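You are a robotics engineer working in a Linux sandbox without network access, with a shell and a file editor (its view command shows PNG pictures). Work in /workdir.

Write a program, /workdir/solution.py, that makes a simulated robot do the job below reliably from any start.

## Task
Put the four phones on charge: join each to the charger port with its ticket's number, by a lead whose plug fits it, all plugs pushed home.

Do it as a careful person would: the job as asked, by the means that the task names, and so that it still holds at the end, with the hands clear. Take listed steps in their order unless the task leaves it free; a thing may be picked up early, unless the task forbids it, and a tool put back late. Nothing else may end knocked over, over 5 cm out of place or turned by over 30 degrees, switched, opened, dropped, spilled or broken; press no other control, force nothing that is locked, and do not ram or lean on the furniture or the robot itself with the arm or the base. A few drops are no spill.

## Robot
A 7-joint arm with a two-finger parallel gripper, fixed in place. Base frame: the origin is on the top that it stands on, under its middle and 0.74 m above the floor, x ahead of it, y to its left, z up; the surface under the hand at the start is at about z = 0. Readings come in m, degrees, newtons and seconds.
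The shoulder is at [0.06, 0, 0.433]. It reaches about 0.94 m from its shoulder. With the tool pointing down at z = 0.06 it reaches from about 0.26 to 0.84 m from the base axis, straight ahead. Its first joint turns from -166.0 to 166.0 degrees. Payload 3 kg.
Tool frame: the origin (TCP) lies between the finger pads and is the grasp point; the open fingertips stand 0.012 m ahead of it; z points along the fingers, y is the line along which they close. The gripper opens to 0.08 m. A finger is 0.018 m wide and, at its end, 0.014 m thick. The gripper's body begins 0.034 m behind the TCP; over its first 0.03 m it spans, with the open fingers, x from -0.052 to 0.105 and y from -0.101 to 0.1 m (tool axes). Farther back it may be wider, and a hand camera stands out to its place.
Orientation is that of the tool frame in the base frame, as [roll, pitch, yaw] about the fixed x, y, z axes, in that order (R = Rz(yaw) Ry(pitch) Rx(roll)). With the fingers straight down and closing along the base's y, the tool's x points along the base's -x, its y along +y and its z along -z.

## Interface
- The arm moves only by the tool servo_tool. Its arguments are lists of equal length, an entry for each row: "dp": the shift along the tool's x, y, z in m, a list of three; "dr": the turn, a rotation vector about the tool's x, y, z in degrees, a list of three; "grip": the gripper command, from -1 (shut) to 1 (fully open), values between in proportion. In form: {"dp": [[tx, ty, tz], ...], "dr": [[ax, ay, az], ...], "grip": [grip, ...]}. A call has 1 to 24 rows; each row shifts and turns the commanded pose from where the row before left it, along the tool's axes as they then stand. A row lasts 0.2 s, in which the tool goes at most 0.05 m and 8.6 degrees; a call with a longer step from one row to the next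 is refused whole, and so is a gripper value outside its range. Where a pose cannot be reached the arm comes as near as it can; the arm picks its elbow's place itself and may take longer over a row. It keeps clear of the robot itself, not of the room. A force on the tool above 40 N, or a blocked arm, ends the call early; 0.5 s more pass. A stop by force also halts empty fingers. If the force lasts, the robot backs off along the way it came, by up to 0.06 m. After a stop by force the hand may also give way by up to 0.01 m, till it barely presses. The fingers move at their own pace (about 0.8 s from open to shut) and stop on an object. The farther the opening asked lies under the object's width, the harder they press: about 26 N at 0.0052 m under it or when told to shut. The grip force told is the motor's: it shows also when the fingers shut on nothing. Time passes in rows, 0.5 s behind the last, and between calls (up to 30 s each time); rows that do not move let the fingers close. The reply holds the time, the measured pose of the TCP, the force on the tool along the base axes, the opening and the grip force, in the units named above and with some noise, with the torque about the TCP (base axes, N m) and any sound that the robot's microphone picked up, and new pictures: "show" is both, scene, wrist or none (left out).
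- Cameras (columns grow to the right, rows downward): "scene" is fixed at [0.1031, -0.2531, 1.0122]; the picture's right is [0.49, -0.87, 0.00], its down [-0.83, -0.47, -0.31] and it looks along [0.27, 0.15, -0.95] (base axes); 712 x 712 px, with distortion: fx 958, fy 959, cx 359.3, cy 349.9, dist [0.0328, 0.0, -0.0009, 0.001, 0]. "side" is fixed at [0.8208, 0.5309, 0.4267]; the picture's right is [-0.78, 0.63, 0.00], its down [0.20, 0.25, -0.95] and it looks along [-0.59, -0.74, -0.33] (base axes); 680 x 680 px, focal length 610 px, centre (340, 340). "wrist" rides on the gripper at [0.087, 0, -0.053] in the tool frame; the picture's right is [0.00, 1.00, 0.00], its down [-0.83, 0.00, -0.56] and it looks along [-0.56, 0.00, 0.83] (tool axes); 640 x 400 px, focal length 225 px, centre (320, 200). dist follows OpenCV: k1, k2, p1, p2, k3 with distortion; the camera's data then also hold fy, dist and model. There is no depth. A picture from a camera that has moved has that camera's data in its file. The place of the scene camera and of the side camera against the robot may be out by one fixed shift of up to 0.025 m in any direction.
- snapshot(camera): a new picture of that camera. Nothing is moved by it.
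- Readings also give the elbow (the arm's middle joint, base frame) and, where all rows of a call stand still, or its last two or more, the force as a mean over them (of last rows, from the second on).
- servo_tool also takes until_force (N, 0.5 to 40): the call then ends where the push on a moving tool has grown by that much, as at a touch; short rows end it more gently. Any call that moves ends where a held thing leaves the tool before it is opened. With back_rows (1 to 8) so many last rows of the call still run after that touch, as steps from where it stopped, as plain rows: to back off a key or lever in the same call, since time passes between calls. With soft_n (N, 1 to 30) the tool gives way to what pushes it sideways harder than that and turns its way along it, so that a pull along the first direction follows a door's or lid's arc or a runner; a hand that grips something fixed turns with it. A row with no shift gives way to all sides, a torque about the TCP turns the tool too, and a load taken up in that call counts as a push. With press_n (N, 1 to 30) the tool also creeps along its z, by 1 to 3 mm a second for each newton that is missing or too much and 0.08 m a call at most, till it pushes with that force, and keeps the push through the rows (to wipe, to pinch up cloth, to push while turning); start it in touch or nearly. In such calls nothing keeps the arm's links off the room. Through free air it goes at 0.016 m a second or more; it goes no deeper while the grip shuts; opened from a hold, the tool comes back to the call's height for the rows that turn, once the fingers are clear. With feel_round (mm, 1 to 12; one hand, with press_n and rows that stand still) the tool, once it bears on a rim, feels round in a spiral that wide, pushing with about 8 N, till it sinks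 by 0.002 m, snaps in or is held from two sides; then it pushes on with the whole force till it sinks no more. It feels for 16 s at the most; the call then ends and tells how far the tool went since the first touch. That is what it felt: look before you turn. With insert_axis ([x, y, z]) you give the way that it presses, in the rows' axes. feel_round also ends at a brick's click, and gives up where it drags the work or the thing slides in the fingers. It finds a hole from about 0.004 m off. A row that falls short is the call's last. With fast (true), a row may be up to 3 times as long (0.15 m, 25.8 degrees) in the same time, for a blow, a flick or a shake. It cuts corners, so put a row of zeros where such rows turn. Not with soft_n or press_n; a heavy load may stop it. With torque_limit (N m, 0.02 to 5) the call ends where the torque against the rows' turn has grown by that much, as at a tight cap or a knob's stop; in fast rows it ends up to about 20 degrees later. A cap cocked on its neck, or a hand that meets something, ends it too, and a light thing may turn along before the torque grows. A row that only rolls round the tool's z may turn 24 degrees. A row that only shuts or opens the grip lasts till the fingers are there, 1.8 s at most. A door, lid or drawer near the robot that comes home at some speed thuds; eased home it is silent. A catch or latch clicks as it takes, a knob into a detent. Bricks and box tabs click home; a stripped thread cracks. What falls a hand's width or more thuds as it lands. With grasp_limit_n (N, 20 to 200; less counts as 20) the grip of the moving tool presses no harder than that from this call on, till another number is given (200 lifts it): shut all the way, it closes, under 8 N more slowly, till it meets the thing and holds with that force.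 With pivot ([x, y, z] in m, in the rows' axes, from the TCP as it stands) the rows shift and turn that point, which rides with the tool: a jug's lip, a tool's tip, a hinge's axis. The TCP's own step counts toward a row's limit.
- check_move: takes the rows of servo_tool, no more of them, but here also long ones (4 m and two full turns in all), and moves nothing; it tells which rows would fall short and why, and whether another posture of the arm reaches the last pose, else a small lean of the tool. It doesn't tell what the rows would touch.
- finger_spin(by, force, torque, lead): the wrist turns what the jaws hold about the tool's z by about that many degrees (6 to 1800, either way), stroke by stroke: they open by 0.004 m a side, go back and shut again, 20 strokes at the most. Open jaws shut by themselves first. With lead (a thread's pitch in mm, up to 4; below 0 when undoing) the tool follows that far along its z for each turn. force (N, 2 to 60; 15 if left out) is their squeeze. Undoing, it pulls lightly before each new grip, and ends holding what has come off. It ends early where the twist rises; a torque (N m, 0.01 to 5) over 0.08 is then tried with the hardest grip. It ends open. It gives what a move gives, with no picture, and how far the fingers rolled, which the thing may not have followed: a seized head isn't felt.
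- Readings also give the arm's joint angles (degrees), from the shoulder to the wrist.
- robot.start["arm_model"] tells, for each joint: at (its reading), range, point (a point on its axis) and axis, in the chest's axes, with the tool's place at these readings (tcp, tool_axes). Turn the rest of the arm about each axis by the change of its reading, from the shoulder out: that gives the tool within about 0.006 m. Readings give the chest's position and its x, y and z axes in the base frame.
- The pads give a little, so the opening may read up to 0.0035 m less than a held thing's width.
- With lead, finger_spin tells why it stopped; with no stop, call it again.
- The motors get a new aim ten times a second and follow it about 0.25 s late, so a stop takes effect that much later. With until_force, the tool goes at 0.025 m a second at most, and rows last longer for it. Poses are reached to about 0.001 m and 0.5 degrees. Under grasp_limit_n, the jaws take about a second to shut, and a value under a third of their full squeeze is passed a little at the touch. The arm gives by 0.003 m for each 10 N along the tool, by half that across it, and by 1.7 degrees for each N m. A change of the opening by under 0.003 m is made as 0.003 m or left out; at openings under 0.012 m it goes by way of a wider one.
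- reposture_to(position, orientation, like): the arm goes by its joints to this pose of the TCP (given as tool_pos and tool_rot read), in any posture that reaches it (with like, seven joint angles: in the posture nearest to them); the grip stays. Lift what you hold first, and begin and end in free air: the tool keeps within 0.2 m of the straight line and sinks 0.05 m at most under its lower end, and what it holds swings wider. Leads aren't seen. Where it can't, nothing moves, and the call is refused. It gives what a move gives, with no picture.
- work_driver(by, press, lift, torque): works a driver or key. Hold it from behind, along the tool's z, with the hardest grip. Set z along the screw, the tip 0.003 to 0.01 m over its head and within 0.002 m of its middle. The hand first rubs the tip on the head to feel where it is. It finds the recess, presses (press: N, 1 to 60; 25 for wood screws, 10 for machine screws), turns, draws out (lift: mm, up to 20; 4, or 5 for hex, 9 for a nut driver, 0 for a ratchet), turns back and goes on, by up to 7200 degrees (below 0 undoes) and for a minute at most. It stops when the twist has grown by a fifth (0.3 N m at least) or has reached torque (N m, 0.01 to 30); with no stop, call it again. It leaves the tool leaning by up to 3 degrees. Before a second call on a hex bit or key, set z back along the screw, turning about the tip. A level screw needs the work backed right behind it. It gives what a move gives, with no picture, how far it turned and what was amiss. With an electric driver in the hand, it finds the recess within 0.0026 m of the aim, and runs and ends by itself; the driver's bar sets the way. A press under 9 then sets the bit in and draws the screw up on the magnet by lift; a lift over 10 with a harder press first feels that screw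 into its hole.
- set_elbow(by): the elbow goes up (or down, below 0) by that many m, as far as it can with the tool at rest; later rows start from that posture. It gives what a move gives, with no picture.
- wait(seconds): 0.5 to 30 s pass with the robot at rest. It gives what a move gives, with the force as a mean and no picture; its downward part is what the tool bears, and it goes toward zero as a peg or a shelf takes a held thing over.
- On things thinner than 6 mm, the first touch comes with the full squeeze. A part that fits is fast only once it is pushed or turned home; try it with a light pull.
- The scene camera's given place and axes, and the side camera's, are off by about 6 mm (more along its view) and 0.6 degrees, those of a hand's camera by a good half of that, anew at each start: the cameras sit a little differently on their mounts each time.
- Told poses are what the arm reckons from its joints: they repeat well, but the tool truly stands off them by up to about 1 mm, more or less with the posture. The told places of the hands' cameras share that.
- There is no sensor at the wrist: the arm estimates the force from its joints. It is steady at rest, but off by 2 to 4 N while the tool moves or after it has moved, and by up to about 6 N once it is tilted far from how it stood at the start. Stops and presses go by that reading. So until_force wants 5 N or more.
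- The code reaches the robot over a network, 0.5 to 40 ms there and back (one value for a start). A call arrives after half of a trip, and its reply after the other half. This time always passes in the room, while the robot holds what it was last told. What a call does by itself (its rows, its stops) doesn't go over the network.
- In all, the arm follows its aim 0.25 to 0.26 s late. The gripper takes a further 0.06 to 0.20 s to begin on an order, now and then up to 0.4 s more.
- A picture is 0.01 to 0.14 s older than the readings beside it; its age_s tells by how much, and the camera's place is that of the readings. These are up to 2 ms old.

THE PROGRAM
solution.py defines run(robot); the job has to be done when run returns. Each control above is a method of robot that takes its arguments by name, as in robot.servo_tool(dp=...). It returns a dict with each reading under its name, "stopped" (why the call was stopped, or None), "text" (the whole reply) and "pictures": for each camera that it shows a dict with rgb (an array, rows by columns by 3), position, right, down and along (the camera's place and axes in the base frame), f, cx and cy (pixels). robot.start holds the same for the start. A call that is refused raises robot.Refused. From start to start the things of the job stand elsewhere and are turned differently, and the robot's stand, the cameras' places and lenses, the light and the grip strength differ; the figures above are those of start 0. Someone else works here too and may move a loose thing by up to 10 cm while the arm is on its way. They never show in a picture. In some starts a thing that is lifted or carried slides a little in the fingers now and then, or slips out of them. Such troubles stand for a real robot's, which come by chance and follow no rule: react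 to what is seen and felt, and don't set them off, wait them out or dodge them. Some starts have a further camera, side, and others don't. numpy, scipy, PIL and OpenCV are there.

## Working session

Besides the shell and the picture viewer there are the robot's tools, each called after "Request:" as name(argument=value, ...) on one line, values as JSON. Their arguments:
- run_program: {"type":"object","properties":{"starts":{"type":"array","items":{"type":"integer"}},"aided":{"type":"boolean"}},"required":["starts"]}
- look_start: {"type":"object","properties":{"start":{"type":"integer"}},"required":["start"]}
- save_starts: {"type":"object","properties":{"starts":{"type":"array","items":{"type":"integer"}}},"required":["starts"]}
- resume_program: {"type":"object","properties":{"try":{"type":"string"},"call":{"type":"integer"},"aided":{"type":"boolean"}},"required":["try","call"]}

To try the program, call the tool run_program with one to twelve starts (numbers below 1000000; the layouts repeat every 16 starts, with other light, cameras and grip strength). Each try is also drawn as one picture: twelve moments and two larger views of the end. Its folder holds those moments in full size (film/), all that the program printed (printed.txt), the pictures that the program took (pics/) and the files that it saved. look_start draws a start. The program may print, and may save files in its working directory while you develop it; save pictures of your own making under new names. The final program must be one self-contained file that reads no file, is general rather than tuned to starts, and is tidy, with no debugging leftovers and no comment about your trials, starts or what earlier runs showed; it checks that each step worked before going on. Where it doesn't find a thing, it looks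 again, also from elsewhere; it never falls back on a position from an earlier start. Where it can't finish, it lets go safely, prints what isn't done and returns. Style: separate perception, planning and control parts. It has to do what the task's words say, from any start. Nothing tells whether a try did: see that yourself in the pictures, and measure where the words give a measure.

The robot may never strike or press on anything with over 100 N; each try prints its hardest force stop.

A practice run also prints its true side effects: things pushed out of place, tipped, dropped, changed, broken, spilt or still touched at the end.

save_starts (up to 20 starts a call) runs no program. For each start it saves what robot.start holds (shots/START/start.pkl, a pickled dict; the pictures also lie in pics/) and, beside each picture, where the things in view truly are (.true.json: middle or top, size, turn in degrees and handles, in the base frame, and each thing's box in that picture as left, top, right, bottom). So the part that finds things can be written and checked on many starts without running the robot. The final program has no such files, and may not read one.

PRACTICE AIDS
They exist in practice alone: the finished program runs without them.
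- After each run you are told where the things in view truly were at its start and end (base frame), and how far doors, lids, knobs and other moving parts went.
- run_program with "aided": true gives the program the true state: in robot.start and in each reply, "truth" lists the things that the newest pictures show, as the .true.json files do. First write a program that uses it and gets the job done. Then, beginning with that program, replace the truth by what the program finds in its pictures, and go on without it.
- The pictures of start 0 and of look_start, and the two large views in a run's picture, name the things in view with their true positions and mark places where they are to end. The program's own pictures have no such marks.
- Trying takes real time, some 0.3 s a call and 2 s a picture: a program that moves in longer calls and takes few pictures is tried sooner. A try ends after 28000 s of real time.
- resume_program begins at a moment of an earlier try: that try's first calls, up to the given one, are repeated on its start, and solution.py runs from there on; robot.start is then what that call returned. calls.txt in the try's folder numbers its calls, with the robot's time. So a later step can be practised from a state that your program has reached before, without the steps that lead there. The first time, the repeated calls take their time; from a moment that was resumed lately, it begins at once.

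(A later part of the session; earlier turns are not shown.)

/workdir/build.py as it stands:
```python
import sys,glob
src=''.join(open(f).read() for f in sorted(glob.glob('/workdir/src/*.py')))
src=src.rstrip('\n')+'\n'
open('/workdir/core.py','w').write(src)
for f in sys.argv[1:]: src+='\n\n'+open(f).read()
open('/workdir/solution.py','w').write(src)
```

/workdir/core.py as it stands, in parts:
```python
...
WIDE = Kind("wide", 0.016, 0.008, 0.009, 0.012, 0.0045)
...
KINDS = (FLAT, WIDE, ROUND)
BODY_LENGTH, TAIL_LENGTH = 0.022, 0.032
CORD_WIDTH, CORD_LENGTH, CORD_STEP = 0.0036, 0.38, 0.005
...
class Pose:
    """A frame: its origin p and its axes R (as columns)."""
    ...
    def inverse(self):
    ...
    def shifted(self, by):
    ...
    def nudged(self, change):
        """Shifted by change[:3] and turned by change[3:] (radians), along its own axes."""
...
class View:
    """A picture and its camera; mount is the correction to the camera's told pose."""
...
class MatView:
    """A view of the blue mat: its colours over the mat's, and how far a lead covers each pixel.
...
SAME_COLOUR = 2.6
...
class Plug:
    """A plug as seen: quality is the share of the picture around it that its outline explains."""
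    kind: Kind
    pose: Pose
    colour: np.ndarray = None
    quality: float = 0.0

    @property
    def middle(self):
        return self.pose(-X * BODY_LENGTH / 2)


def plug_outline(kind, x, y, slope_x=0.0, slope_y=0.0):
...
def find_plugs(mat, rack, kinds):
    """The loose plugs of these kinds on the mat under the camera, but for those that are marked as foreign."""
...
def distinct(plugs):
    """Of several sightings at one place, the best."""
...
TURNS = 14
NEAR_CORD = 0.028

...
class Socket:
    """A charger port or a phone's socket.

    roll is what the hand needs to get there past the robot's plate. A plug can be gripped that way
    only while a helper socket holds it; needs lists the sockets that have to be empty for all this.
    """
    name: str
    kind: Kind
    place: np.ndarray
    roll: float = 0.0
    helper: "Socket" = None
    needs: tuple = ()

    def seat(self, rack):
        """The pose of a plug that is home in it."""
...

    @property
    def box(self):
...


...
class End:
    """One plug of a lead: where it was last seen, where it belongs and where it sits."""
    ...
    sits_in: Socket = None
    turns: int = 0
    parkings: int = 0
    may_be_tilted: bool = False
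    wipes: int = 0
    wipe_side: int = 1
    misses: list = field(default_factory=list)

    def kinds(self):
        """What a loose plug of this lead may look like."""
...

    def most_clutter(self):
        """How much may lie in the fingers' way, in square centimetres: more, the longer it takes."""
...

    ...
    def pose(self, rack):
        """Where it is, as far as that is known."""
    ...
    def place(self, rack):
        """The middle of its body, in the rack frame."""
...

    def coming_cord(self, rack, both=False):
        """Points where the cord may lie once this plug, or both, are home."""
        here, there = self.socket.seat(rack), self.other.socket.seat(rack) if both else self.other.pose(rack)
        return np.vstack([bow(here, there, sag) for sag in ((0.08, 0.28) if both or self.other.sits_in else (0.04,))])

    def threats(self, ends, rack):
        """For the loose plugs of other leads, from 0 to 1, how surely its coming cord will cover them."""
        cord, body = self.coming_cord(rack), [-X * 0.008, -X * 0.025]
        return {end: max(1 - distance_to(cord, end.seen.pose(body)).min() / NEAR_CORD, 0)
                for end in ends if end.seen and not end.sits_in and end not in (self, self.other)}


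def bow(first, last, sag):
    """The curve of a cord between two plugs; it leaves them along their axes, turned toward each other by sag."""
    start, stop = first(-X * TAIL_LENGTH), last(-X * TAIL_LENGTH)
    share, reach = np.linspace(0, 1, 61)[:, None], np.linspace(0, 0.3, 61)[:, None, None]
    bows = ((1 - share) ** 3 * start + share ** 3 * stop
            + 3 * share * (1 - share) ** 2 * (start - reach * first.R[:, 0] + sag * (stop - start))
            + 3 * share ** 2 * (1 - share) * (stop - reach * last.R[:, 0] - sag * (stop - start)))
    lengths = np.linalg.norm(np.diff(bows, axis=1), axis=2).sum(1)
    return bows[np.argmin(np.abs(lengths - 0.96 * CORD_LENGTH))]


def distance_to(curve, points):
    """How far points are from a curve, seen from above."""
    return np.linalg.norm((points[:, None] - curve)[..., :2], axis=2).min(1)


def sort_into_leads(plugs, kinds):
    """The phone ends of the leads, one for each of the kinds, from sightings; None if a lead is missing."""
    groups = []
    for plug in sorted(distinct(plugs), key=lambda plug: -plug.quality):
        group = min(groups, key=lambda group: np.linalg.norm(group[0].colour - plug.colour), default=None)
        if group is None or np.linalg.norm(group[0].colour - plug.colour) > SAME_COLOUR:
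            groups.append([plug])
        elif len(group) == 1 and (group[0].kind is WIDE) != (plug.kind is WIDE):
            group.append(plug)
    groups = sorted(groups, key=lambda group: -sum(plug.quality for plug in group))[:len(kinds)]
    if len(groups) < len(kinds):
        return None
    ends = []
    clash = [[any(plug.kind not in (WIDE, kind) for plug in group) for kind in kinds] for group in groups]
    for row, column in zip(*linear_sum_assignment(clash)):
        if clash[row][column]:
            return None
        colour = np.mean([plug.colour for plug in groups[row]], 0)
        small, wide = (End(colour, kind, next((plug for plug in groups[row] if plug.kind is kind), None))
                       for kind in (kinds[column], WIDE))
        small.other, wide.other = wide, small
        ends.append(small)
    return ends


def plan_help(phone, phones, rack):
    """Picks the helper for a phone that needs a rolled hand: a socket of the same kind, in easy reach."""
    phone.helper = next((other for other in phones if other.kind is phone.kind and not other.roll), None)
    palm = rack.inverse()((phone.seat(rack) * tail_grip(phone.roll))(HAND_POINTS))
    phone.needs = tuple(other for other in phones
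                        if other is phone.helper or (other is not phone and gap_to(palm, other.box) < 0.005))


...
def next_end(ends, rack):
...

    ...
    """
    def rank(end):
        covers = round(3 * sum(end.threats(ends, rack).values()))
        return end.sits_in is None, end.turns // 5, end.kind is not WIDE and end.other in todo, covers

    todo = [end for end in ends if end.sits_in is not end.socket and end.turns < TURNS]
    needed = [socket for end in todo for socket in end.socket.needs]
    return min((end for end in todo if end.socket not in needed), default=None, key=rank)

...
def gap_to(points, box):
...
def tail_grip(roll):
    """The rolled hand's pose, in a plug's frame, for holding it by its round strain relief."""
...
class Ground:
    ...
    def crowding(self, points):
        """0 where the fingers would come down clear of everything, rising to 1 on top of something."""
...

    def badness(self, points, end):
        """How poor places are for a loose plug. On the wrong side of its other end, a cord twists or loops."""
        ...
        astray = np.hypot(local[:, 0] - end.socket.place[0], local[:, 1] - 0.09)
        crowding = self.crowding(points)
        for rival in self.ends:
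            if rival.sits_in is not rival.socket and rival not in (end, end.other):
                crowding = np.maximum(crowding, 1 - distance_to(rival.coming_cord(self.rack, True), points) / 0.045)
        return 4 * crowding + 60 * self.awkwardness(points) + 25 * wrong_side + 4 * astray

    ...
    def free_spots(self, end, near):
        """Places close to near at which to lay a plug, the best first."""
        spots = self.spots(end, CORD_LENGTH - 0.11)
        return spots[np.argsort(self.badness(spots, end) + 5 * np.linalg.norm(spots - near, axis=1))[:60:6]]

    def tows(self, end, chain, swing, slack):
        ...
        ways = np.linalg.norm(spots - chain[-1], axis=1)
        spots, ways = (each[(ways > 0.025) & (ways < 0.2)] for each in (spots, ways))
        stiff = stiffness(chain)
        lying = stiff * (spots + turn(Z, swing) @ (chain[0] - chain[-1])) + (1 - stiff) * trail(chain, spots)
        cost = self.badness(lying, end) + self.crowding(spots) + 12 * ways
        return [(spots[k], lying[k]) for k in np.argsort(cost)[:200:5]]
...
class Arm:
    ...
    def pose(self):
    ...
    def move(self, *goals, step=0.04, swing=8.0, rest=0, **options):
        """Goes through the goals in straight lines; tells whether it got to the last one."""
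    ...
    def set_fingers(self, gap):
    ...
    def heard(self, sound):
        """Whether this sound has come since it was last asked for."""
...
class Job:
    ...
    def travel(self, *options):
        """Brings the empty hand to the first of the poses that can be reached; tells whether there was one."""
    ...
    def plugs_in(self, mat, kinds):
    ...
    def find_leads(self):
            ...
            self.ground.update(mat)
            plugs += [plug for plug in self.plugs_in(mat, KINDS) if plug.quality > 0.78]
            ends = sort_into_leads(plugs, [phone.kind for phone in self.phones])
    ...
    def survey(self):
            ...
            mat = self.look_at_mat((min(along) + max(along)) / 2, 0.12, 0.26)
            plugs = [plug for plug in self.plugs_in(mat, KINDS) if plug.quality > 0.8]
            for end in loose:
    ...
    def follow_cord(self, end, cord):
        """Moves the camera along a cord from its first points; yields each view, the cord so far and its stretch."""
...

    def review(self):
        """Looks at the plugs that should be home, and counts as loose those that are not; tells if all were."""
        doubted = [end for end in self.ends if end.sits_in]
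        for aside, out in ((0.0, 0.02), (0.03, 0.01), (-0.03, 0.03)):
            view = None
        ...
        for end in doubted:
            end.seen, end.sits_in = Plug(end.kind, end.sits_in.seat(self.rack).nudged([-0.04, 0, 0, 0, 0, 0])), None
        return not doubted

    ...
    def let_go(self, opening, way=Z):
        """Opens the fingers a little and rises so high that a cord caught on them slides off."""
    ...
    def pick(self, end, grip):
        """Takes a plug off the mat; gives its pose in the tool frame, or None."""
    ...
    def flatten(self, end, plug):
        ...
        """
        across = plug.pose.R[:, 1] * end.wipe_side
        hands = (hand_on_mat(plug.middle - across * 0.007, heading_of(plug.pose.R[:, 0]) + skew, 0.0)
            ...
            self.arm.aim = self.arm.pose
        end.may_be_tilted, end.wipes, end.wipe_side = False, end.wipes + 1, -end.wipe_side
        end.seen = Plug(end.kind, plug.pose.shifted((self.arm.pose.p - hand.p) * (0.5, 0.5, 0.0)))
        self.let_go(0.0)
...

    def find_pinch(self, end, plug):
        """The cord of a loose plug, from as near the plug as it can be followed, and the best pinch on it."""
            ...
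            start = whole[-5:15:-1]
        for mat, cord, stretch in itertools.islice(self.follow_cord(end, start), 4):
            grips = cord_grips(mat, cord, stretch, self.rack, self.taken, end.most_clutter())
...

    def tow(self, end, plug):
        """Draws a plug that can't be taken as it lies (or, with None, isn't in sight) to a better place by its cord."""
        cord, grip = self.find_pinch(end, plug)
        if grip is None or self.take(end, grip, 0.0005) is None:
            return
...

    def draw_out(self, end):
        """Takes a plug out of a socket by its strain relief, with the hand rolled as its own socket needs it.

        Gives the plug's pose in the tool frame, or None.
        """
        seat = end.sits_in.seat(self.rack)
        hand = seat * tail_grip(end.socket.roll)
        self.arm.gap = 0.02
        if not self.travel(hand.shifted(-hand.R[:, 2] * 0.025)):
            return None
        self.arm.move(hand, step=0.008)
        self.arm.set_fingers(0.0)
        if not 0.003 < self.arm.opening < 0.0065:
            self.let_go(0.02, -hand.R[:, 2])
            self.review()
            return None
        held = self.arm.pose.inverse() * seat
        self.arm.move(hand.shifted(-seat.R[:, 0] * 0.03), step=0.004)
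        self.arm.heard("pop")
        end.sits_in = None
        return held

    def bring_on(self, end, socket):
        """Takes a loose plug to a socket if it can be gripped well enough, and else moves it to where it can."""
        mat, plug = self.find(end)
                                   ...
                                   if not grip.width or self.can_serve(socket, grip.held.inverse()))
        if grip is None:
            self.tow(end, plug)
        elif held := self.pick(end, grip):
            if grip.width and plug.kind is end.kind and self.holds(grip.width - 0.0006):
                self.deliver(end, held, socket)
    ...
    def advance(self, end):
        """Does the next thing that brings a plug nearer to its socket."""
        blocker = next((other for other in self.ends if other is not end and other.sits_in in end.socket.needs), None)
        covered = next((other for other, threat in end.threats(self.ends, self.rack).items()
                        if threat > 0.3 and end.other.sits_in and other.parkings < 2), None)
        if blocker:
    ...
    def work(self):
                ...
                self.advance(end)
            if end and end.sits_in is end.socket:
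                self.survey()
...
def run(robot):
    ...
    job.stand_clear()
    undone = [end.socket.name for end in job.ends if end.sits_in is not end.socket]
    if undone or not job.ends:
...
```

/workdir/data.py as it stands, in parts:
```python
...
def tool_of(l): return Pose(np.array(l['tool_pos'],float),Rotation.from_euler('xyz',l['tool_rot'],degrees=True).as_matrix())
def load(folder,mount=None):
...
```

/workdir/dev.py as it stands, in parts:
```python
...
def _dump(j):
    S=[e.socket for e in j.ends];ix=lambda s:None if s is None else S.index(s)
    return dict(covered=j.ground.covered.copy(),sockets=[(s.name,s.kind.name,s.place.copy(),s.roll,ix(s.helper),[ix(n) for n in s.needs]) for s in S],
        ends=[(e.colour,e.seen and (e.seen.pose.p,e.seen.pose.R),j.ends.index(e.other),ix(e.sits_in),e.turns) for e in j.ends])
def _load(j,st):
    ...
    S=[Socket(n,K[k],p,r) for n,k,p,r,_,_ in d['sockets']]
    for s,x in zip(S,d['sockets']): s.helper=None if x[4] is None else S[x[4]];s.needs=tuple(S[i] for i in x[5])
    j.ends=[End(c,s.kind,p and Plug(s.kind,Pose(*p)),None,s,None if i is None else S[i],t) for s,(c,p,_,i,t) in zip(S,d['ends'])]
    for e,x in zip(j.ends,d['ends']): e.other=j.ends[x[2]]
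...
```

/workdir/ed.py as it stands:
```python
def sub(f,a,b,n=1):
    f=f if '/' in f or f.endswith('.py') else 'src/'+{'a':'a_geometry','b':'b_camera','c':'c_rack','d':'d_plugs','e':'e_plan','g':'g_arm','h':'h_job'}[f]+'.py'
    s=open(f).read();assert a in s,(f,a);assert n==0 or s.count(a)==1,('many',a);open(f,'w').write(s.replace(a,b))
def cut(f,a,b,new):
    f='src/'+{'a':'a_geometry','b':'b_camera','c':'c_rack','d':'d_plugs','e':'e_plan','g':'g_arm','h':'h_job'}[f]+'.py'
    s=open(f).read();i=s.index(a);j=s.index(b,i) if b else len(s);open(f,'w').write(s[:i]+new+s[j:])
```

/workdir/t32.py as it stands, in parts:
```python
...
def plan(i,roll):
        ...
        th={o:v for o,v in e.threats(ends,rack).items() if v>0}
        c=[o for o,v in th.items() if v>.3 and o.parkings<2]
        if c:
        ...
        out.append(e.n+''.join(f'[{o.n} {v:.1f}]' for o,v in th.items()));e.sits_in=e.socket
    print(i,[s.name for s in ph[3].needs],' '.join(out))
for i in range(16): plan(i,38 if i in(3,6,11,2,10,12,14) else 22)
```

View /workdir/dbg/a.png

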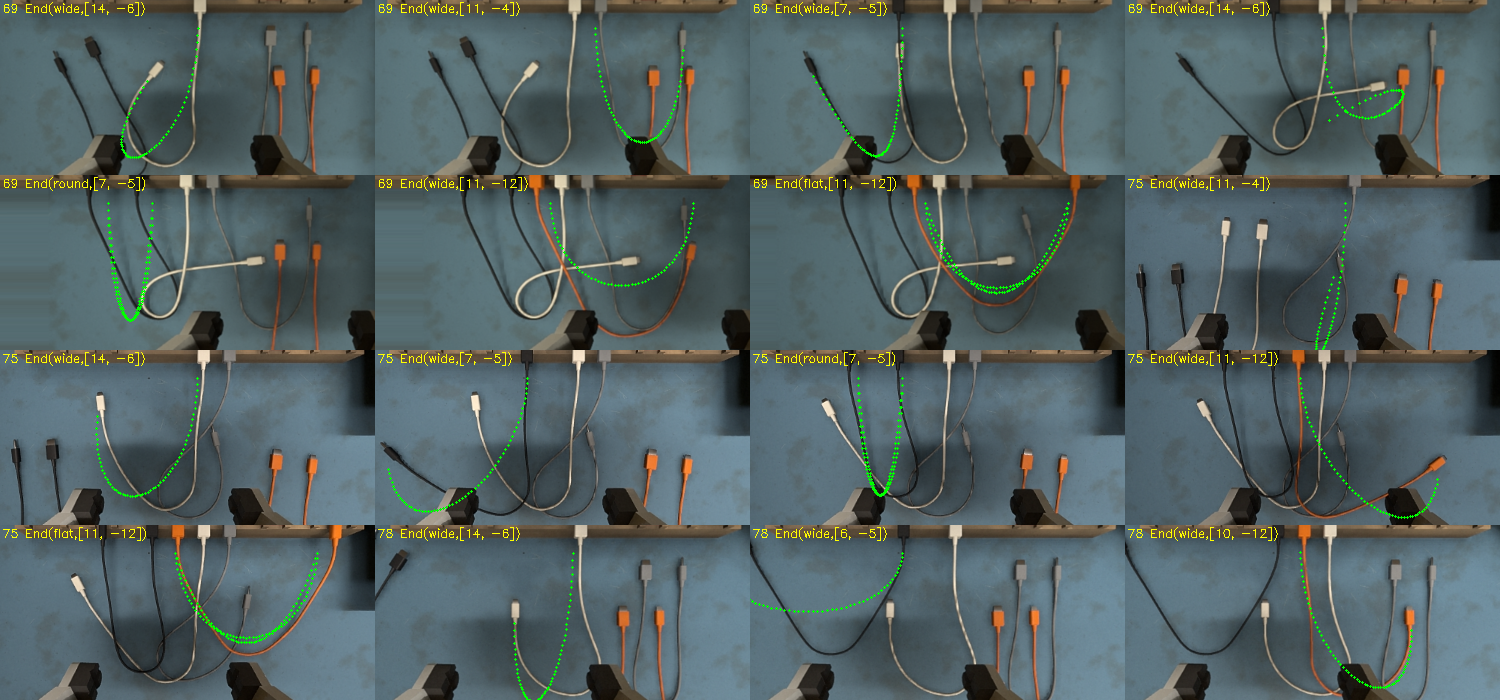

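```bash
cd /workdir && python3 - <<'EOF'
from ed import *
cut('e','    def coming_cord(self','def distance_to','''    def coming_cord(self, rack, both=False):
        """The curve in which the cord will lie once this plug, or both, are home."""
        if both or self.other.sits_in:
            return bow(self.socket.seat(rack), self.other.socket.seat(rack), 0.2, 1.0)
        return bow(self.socket.seat(rack), self.other.pose(rack), 0.0, 0.5)

    def threats(self, ends, rack):
        """For each other loose plug, from 0 to 1, how surely the coming cord will cover it."""
        cord, threats = self.coming_cord(rack), {}
        for end in ends:
            if end.seen and not end.sits_in and end is not self:
                gap = distance_to(cord[:20] if end is self.other else cord, end.seen.pose([-X * 0.008, -X * 0.025]))
                threats[end] = max(1 - gap.min() / NEAR_CORD, 0.0)
        return threats


def bow(first, last, sag, firmness):
    """The curve of a cord between two plugs.

    It leaves them along their axes, turned toward each other by sag; firmness is how well the last holds it.
    """
    start, stop = first(-X * TAIL_LENGTH), last(-X * TAIL_LENGTH)
    share, reach = np.linspace(0, 1, 61)[:, None], np.linspace(0, 0.4, 81)[:, None, None]
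    bows = ((1 - share) ** 3 * start + share ** 3 * stop
            + 3 * share * (1 - share) ** 2 * (start - reach * first.R[:, 0] + sag * (stop - start))
            + 3 * share ** 2 * (1 - share) * (stop - firmness * reach * last.R[:, 0] - sag * (stop - start)))
    lengths = np.linalg.norm(np.diff(bows, axis=1), axis=2).sum(1)
    return bows[np.argmin(np.abs(lengths - CORD_LENGTH))]


''')
sub('e','NEAR_CORD = 0.028','NEAR_CORD = 0.032')
sub('e','''    turns: int = 0
''','''    doubted: bool = False
    turns: int = 0
''')
sub('e','''    def kinds(self):''','''    @property
    def done(self):
        return self.sits_in is self.socket and not self.doubted

    def kinds(self):''')
sub('e','''    roll is what the hand needs to get there past the robot's plate. A plug can be gripped that way
    only while a helper socket holds it; needs lists the sockets that have to be empty for all this.
''','''    roll is what the hand needs to get there past the robot's plate. A plug can be gripped that way
    only while a helper socket holds it. in_the_way lists the sockets whose plugs the rolled hand would hit.
''')
sub('e','    needs: tuple = ()','    in_the_way: tuple = ()')
sub('e','''    phone.needs = tuple(other for other in phones
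                        if other is phone.helper or (other is not phone and gap_to(palm, other.box) < 0.005))
''','''    phone.in_the_way = tuple(other for other in phones if other is not phone and gap_to(palm, other.box) < 0.005)
''')
sub('e','''    def most_clutter(self):''','''    def needs(self):
        """The sockets besides its own that no other plug may sit in till this one is home."""
        return [socket for socket in (*self.socket.in_the_way, self.sits_in or self.socket.helper)
                if socket not in (None, self.socket)]

    def most_clutter(self):''')
sub('e','''    todo = [end for end in ends if end.sits_in is not end.socket and end.turns < TURNS]
    needed = [socket for end in todo for socket in end.socket.needs]
''','''    todo = [end for end in ends if not end.done and end.turns < TURNS + 3 * bool(end.sits_in)]
    needed = [socket for end in ends if end in todo or (end.sits_in and not end.done) for socket in end.needs()]
''')
cut('e','    def badness(self','        crowding = self.crowding(points)','''    def wrong_side(self, points, end):
        """How far places are on that side of a lead's other end where its cord would twist or loop."""
        side = np.sign(end.socket.place[0] - end.other.socket.place[0])
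        border = max(side * end.other.place(self.rack)[0], side * end.other.socket.place[0])
        return np.maximum(border + 0.04 - side * self.rack.inverse()(points)[:, 0], 0)

    def badness(self, points, end):
        """How poor places are for a loose plug, now and when the other leads are home."""
        x, y, _ = self.rack.inverse()(points).T
        astray = np.hypot(x - end.socket.place[0], y - 0.09)
''')
sub('e','if rival.sits_in is not rival.socket and rival not in','if not rival.done and rival not in')
sub('e','25 * wrong_side + 4 * astray','25 * self.wrong_side(points, end) + 4 * astray')
sub('e','(ways < 0.2)','(ways < 0.16)')
sub('e','+ self.crowding(spots) + 12 * ways','+ 2 * self.crowding(spots) + 15 * self.wrong_side(spots, end) + 12 * ways')
# job
cut('h','    def review(self):','        for aside, out in','''    def review(self):
        """Looks at the plugs that should be home, and marks those that are not; tells whether all were."""
        doubted = [end for end in self.ends if end.sits_in and not end.doubted]
''')
sub('h','''            end.seen, end.sits_in = Plug(end.kind, end.sits_in.seat(self.rack).nudged([-0.04, 0, 0, 0, 0, 0])), None
''','''            end.doubted = True
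''')
cut('h','    def draw_out(self','    def bring_on(','''    def draw_out(self, end):
        """Takes a plug out of a socket by its strain relief, with the hand rolled as its own socket needs it.

        Gives the plug's pose in the tool frame, or None. A doubted plug that isn't felt there is loose.
        """
        seat = end.sits_in.seat(self.rack)
        hand = seat * tail_grip(end.socket.roll)
        self.arm.gap = 0.028 if end.doubted else 0.02
        if not self.travel(hand.shifted(-hand.R[:, 2] * 0.025)):
            return None
        self.arm.move(hand, step=0.008)
        self.arm.set_fingers(0.0)
        held = self.arm.pose.inverse() * seat if 0.003 < self.arm.opening < 0.0065 else None
        if held:
            self.arm.move(hand.shifted(-seat.R[:, 0] * 0.03), step=0.004)
            self.arm.heard("pop")
        else:
            self.let_go(0.02, -hand.R[:, 2])
        if held or end.doubted:
            end.seen, end.sits_in = Plug(end.kind, seat.shifted(-seat.R[:, 0] * 0.05)), None
        end.doubted = end.sits_in is not None
        return held

''')
sub('h','other.sits_in in end.socket.needs), None)','other.sits_in in end.needs()), None)')
sub('h','if threat > 0.3 and end.other.sits_in and other.parkings < 2), None)','if threat > 0.4 and other.parkings < 2), None)')
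sub('h','if end and end.sits_in is end.socket:','if end and end.done:')
sub('h','for end in job.ends if end.sits_in is not end.socket]','for end in job.ends if not end.done]')
sub('h','def find_pinch(self, end, plug):','def find_pinch(self, end, plug, stations):')
sub('h','self.follow_cord(end, start), 4):','self.follow_cord(end, start), stations):')
sub('h','def tow(self, end, plug):','def tow(self, end, plug, stations=4):')
sub('h','self.find_pinch(end, plug)\n','self.find_pinch(end, plug, stations)\n')
sub('h','''            if grip is None:
                self.tow(end, plug)
            elif held := self.pick(end, grip):
                self.lay_down''','''            if grip is None:
                self.tow(end, plug, 1)
            elif held := self.pick(end, grip):
                self.lay_down''')
sub('dev.py','[ix(n) for n in s.needs]','[ix(n) for n in s.in_the_way]')
sub('dev.py','s.needs=tuple(S[i] for i in x[5])','s.in_the_way=tuple(S[i] for i in x[5] if i!=x[4])')
sub('dev.py','None if i is None else S[i],t) for','None if i is None else S[i],False,t) for')
sub('t32.py','ph[3].needs','ph[3].in_the_way');sub('t32.py','v>.3 and','v>.4 and')
EOF
python3 build.py; OMP_NUM_THREADS=1 python3 t32.py; cat > t34.py <<'EOF'
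import sys,pickle
from core import *
from t7 import tool_of
L=pickle.load(open(f'runs/{sys.argv[1]}/log.pkl','rb'));last=None
st=[l for c,t,l in L if c=='state'][0];rack=Pose(*st['rack'])
for c,t,l in L:
    if 'tool_pos' in l:last=l
    if c=='snapshot' and t==sys.argv[2] and last['time']<float(sys.argv[3]):
        v=View(l['pictures']['wrist'],tool_of(last),last['gripper_width'],st['mount'])
        print(last['time'],np.round(rack.inverse()(v.pose.p),2),[(p.kind.name,np.round(rack.inverse()(p.middle)[:2]*1000).tolist(),round(float(p.quality),2),np.round(p.colour.astype(float),1).tolist()) for p in find_plugs(MatView(v,st['hue']),rack,KINDS) if rack.inverse()(p.middle)[0]<-.1])
EOF
OMP_NUM_THREADS=1 python3 t34.py 016_start69 find_leads 100;  OMP_NUM_THREADS=1 python3 t34.py 016_start69 survey 200
```

```text
0 [] ww[gr 0.2] bw[wf 0.3] PARK(gr [-37. 151.]->[-92. 112.]) gw gr ow of wf br
1 [] gw gr ww ow of PARK(wf [ 49. 138.]->[164. 104.]) bw wf br
2 ['red'] gw[gr 0.2] ww[bw 0.1] bw ow of gr wf[br 0.1] br
3 ['red'] ww ow gw[of 0.1] of[gr 0.0] wf gr bw br
4 [] gw gr ww ow of wf bw br
5 [] ww ow PARK(of [-195.  105.]->[-156.  120.]) PARK(of [-156.  120.]->[-156.  120.]) gw[of 0.5] gr of PARK(br [194.  87.]->[220. 112.]) wf bw br
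6 ['red'] gw ww ow of gr PARK(bw [155. 105.]->[76. 96.]) wf bw br
7 [] gw gr ww ow of wf bw br
8 [] ww gw gr ow of[wf 0.0] wf[bw 0.3] bw br
9 [] gw[gr 0.4] gr ww ow of wf bw br
10 ['red'] ww[bw 0.1] bw br ow gw of gr wf
11 ['red'] ww[gw 0.2][gr 0.1] bw PARK(gr [-39. 125.]->[-92. 104.]) gw ow of gr wf br
12 ['red'] gw ww bw[wf 0.0] ow of gr wf br
13 [] PARK(gw [  2. 100.]->[ -4. 184.]) PARK(ww [76. 58.]->[ 12. 160.]) bw PARK(gr [-53. 114.]->[-92. 104.]) gw gr ww ow of wf br
14 ['red'] ww ow gw[of 0.2] of[gr 0.4] wf gr bw br
15 [] ww ow gw gr of PARK(wf [ 76. 125.]->[164. 104.]) bw[wf 0.2] br wf
16.3 [0.17 0.1  0.26] []
18.5 [-0.1   0.1   0.26] [('wide', [-127.0, 46.0], 0.92, [11.3, -3.6]), ('wide', [-139.0, 107.0], 0.92, [10.7, -12.2]), ('round', [-183.0, 45.0], 0.87, [11.3, -4.0]), ('flat', [-194.0, 105.0], 0.75, [10.4, -11.9])]
29.3 [-0.17  0.07  0.22] [('wide', [-127.0, 46.0], 0.92, [11.6, -3.9]), ('wide', [-139.0, 107.0], 0.89, [10.3, -13.4]), ('round', [-183.0, 46.0], 0.88, [11.6, -3.9]), ('flat', [-194.0, 105.0], 0.66, [9.8, -13.7])]
36.1 [0.04 0.07 0.22] [('wide', [-127.0, 45.0], 0.94, [11.2, -3.8]), ('wide', [-140.0, 106.0], 0.86, [10.5, -11.9])]
43.2 [0.25 0.07 0.22] []
48.3 [-0.17  0.19  0.22] [('wide', [-139.0, 107.0], 0.88, [10.6, -13.2]), ('round', [-182.0, 46.0], 0.8, [11.7, -4.2]), ('flat', [-194.0, 105.0], 0.76, [10.3, -13.2]), ('wide', [-126.0, 41.0], 0.72, [11.5, -3.8])]
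56.9 [0.04 0.19 0.22] [('wide', [-126.0, 46.0], 0.87, [11.2, -3.7]), ('wide', [-139.0, 106.0], 0.86, [10.4, -13.4])]
66.2 [0.25 0.19 0.22] []
104.7 [-0.    0.12  0.26] [('wide', [-127.0, 45.0], 0.92, [11.5, -3.7]), ('wide', [-140.0, 106.0], 0.89, [10.6, -12.2]), ('round', [-183.0, 45.0], 0.86, [11.4, -3.9]), ('flat', [-194.0, 104.0], 0.72, [10.2, -12.8])]
141.5 [-0.    0.12  0.26] [('wide', [-139.0, 106.0], 0.97, [10.4, -12.1]), ('round', [-183.0, 45.0], 0.86, [11.4, -3.9])]
181.0 [-0.    0.12  0.26] [('wide', [-140.0, 107.0], 0.97, [10.5, -12.1]), ('round', [-183.0, 45.0], 0.87, [11.3, -3.9])]
```

```bash
cd /workdir && python3 - <<'EOF'
from ed import *
sub('e','''        """The curve in which the cord will lie once this plug, or both, are home."""''','''        """The curve of as much of the cord as will lie anew once this plug, or both, are home."""''')
sub('e','self.other.pose(rack), 0.0, 0.5)','self.other.pose(rack), 0.0, 0.5)[:40]')
sub('e','''        covers = round(3 * sum(end.threats(ends, rack).values()))
''','''        covers = round(sum(threat * (6 if other.kind is WIDE else 3) for other, threat in end.threats(ends, rack).items()))
''')
sub('e','''                crowding = np.maximum(crowding, 1 - distance_to(rival.coming_cord(self.rack, True), points) / 0.045)
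''','''                cord = rival.coming_cord(self.rack, both=rival.kind is not WIDE)
                crowding = np.maximum(crowding, 1 - distance_to(cord, points) / 0.045)
''')
cut('e','def sort_into_leads','def plan_help','''def sort_into_leads(plugs, kinds):
    """The phone ends of the leads, one for each of the kinds, from sightings; None if a lead is missing."""
    plugs, groups = distinct(plugs), []
    for plug in (plug for plug in plugs if plug.quality > 0.78):
        group = min(groups, key=lambda group: np.linalg.norm(group[0].colour - plug.colour), default=None)
        if group is None or np.linalg.norm(group[0].colour - plug.colour) > SAME_COLOUR:
            groups.append([plug])
        elif len(group) == 1 and (group[0].kind is WIDE) != (plug.kind is WIDE):
            group.append(plug)
    groups = sorted(groups, key=lambda group: -sum(plug.quality for plug in group))[:len(kinds)]
    if len(groups) < len(kinds):
        return None
    ends = []
    clash = [[any(plug.kind not in (WIDE, kind) for plug in group) for kind in kinds] for group in groups]
    for row, column in zip(*linear_sum_assignment(clash)):
        if clash[row][column]:
            return None
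        colour = np.mean([plug.colour for plug in groups[row]], 0)
        alike = groups[row] + [plug for plug in plugs if np.linalg.norm(plug.colour - colour) < 0.6 * SAME_COLOUR]
        small, wide = (End(colour, kind, next((plug for plug in alike if plug.kind is kind), None))
                       for kind in (kinds[column], WIDE))
        small.other, wide.other = wide, small
        ends.append(small)
    return ends


''')
sub('h','plugs += [plug for plug in self.plugs_in(mat, KINDS) if plug.quality > 0.78]','plugs += self.plugs_in(mat, KINDS)')
sub('h','self.plugs_in(mat, KINDS) if plug.quality > 0.8]','self.plugs_in(mat, KINDS) if plug.quality > 0.7]')
# variety when laying down a tilted plug
sub('e','''        """Places close to near at which to lay a plug, the best first."""
        spots = self.spots(end, CORD_LENGTH - 0.11)
        return spots[np.argsort(self.badness(spots, end) + 5 * np.linalg.norm(spots - near, axis=1))[:60:6]]
''','''        """Places close to near at which to lay a plug, the best first; not where it wouldn't lie flat before."""
        spots = self.spots(end, CORD_LENGTH - 0.11)
        cost = self.badness(spots, end) + 5 * np.linalg.norm(spots - near, axis=1)
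        for place in end.wiped_at:
            cost += 1.5 * np.maximum(1 - np.linalg.norm(spots - place, axis=1) / 0.09, 0)
        return spots[np.argsort(cost)[:60:6]]
''')
sub('e','''    wipe_side: int = 1
''','''    wiped_at: list = field(default_factory=list)
''')
sub('h','across = plug.pose.R[:, 1] * end.wipe_side','across = plug.pose.R[:, 1] * (-1) ** len(end.wiped_at)')
sub('h','''        end.may_be_tilted, end.wipes, end.wipe_side = False, end.wipes + 1, -end.wipe_side
''','''        end.may_be_tilted, end.wipes = False, end.wipes + 1
        end.wiped_at.append(plug.middle)
''')
EOF
python3 build.py; OMP_NUM_THREADS=1 python3 t32.py
```

```text
0 [] ww[gr 0.2] bw[wf 0.3] PARK(gr [-37. 151.]->[-92. 104.]) gw gr ow of wf br
1 [] gw gr ww ow of PARK(wf [ 49. 138.]->[164. 104.]) bw wf br
2 ['red'] gw[gr 0.2] ww bw ow of gr wf[br 0.1] br
3 ['red'] ww gw[ow 0.0] ow of[gr 0.0] wf gr bw br
4 [] gw gr ww ow of wf bw br
5 [] ww gw ow gr of PARK(br [194.  87.]->[220. 112.]) wf bw br
6 ['red'] gw ww ow of gr PARK(bw [155. 105.]->[76. 96.]) wf bw br
7 [] gw gr ww ow of wf bw br
8 [] ww gw gr ow of[wf 0.0] bw[wf 0.3] wf br
9 [] gw[gr 0.4] gr ww ow of wf bw br
10 ['red'] ww bw br ow gw of gr wf
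11 ['red'] PARK(gr [-39. 125.]->[-92. 104.]) gw ww bw ow of gr wf br
12 ['red'] gw ww bw[wf 0.0] ow of gr wf br
13 [] PARK(gr [-53. 114.]->[-92.  72.]) gw gr ww bw ow of wf br
14 ['red'] ww ow gw of[gr 0.4] wf gr bw br
15 [] ww gw gr ow of PARK(wf [ 76. 125.]->[164. 104.]) bw br wf
```

```bash
cd /workdir; ls; wc -l src/*.py
```

```text
ba1.py
ba2.py
build.py
camlib.py
core.py
cv.py
data.py
dbg
dev.py
devlog.py
ed.py
hp.py
hr.py
ins.py
jam.py
jn.py
m3.py
mont.py
pics
resume_state.py
rs.py
runs
shots
sm.py
solution.py
src
src_v10
src_v13
src_v14
start0
t1.py
t10.py
t11.py
t12.py
t13.py
t14.py
t15.py
t16.py
t17.py
t18.py
t19.py
t2.py
t20.py
t21.py
t22.py
t23.py
t24.py
t25.py
t26.py
t27.py
t28.py
t29.py
t3.py
t30.py
t31.py
t32.py
t33.py
t34.py
t4.py
t5.py
t6.py
t7.py
t8.py
t9.py
tp.py
tr.py
truthlib.py
vw.py
vw2.py
x1.py
x2.py
x3.py
x4.py
x5.py
x6.py
x7.py
x8.py
x9.py
xbase.py
  134 src/a_geometry.py
   73 src/b_camera.py
  192 src/c_rack.py
  216 src/d_plugs.py
  405 src/e_plan.py
  106 src/g_arm.py
  546 src/h_job.py
 1672 total
```

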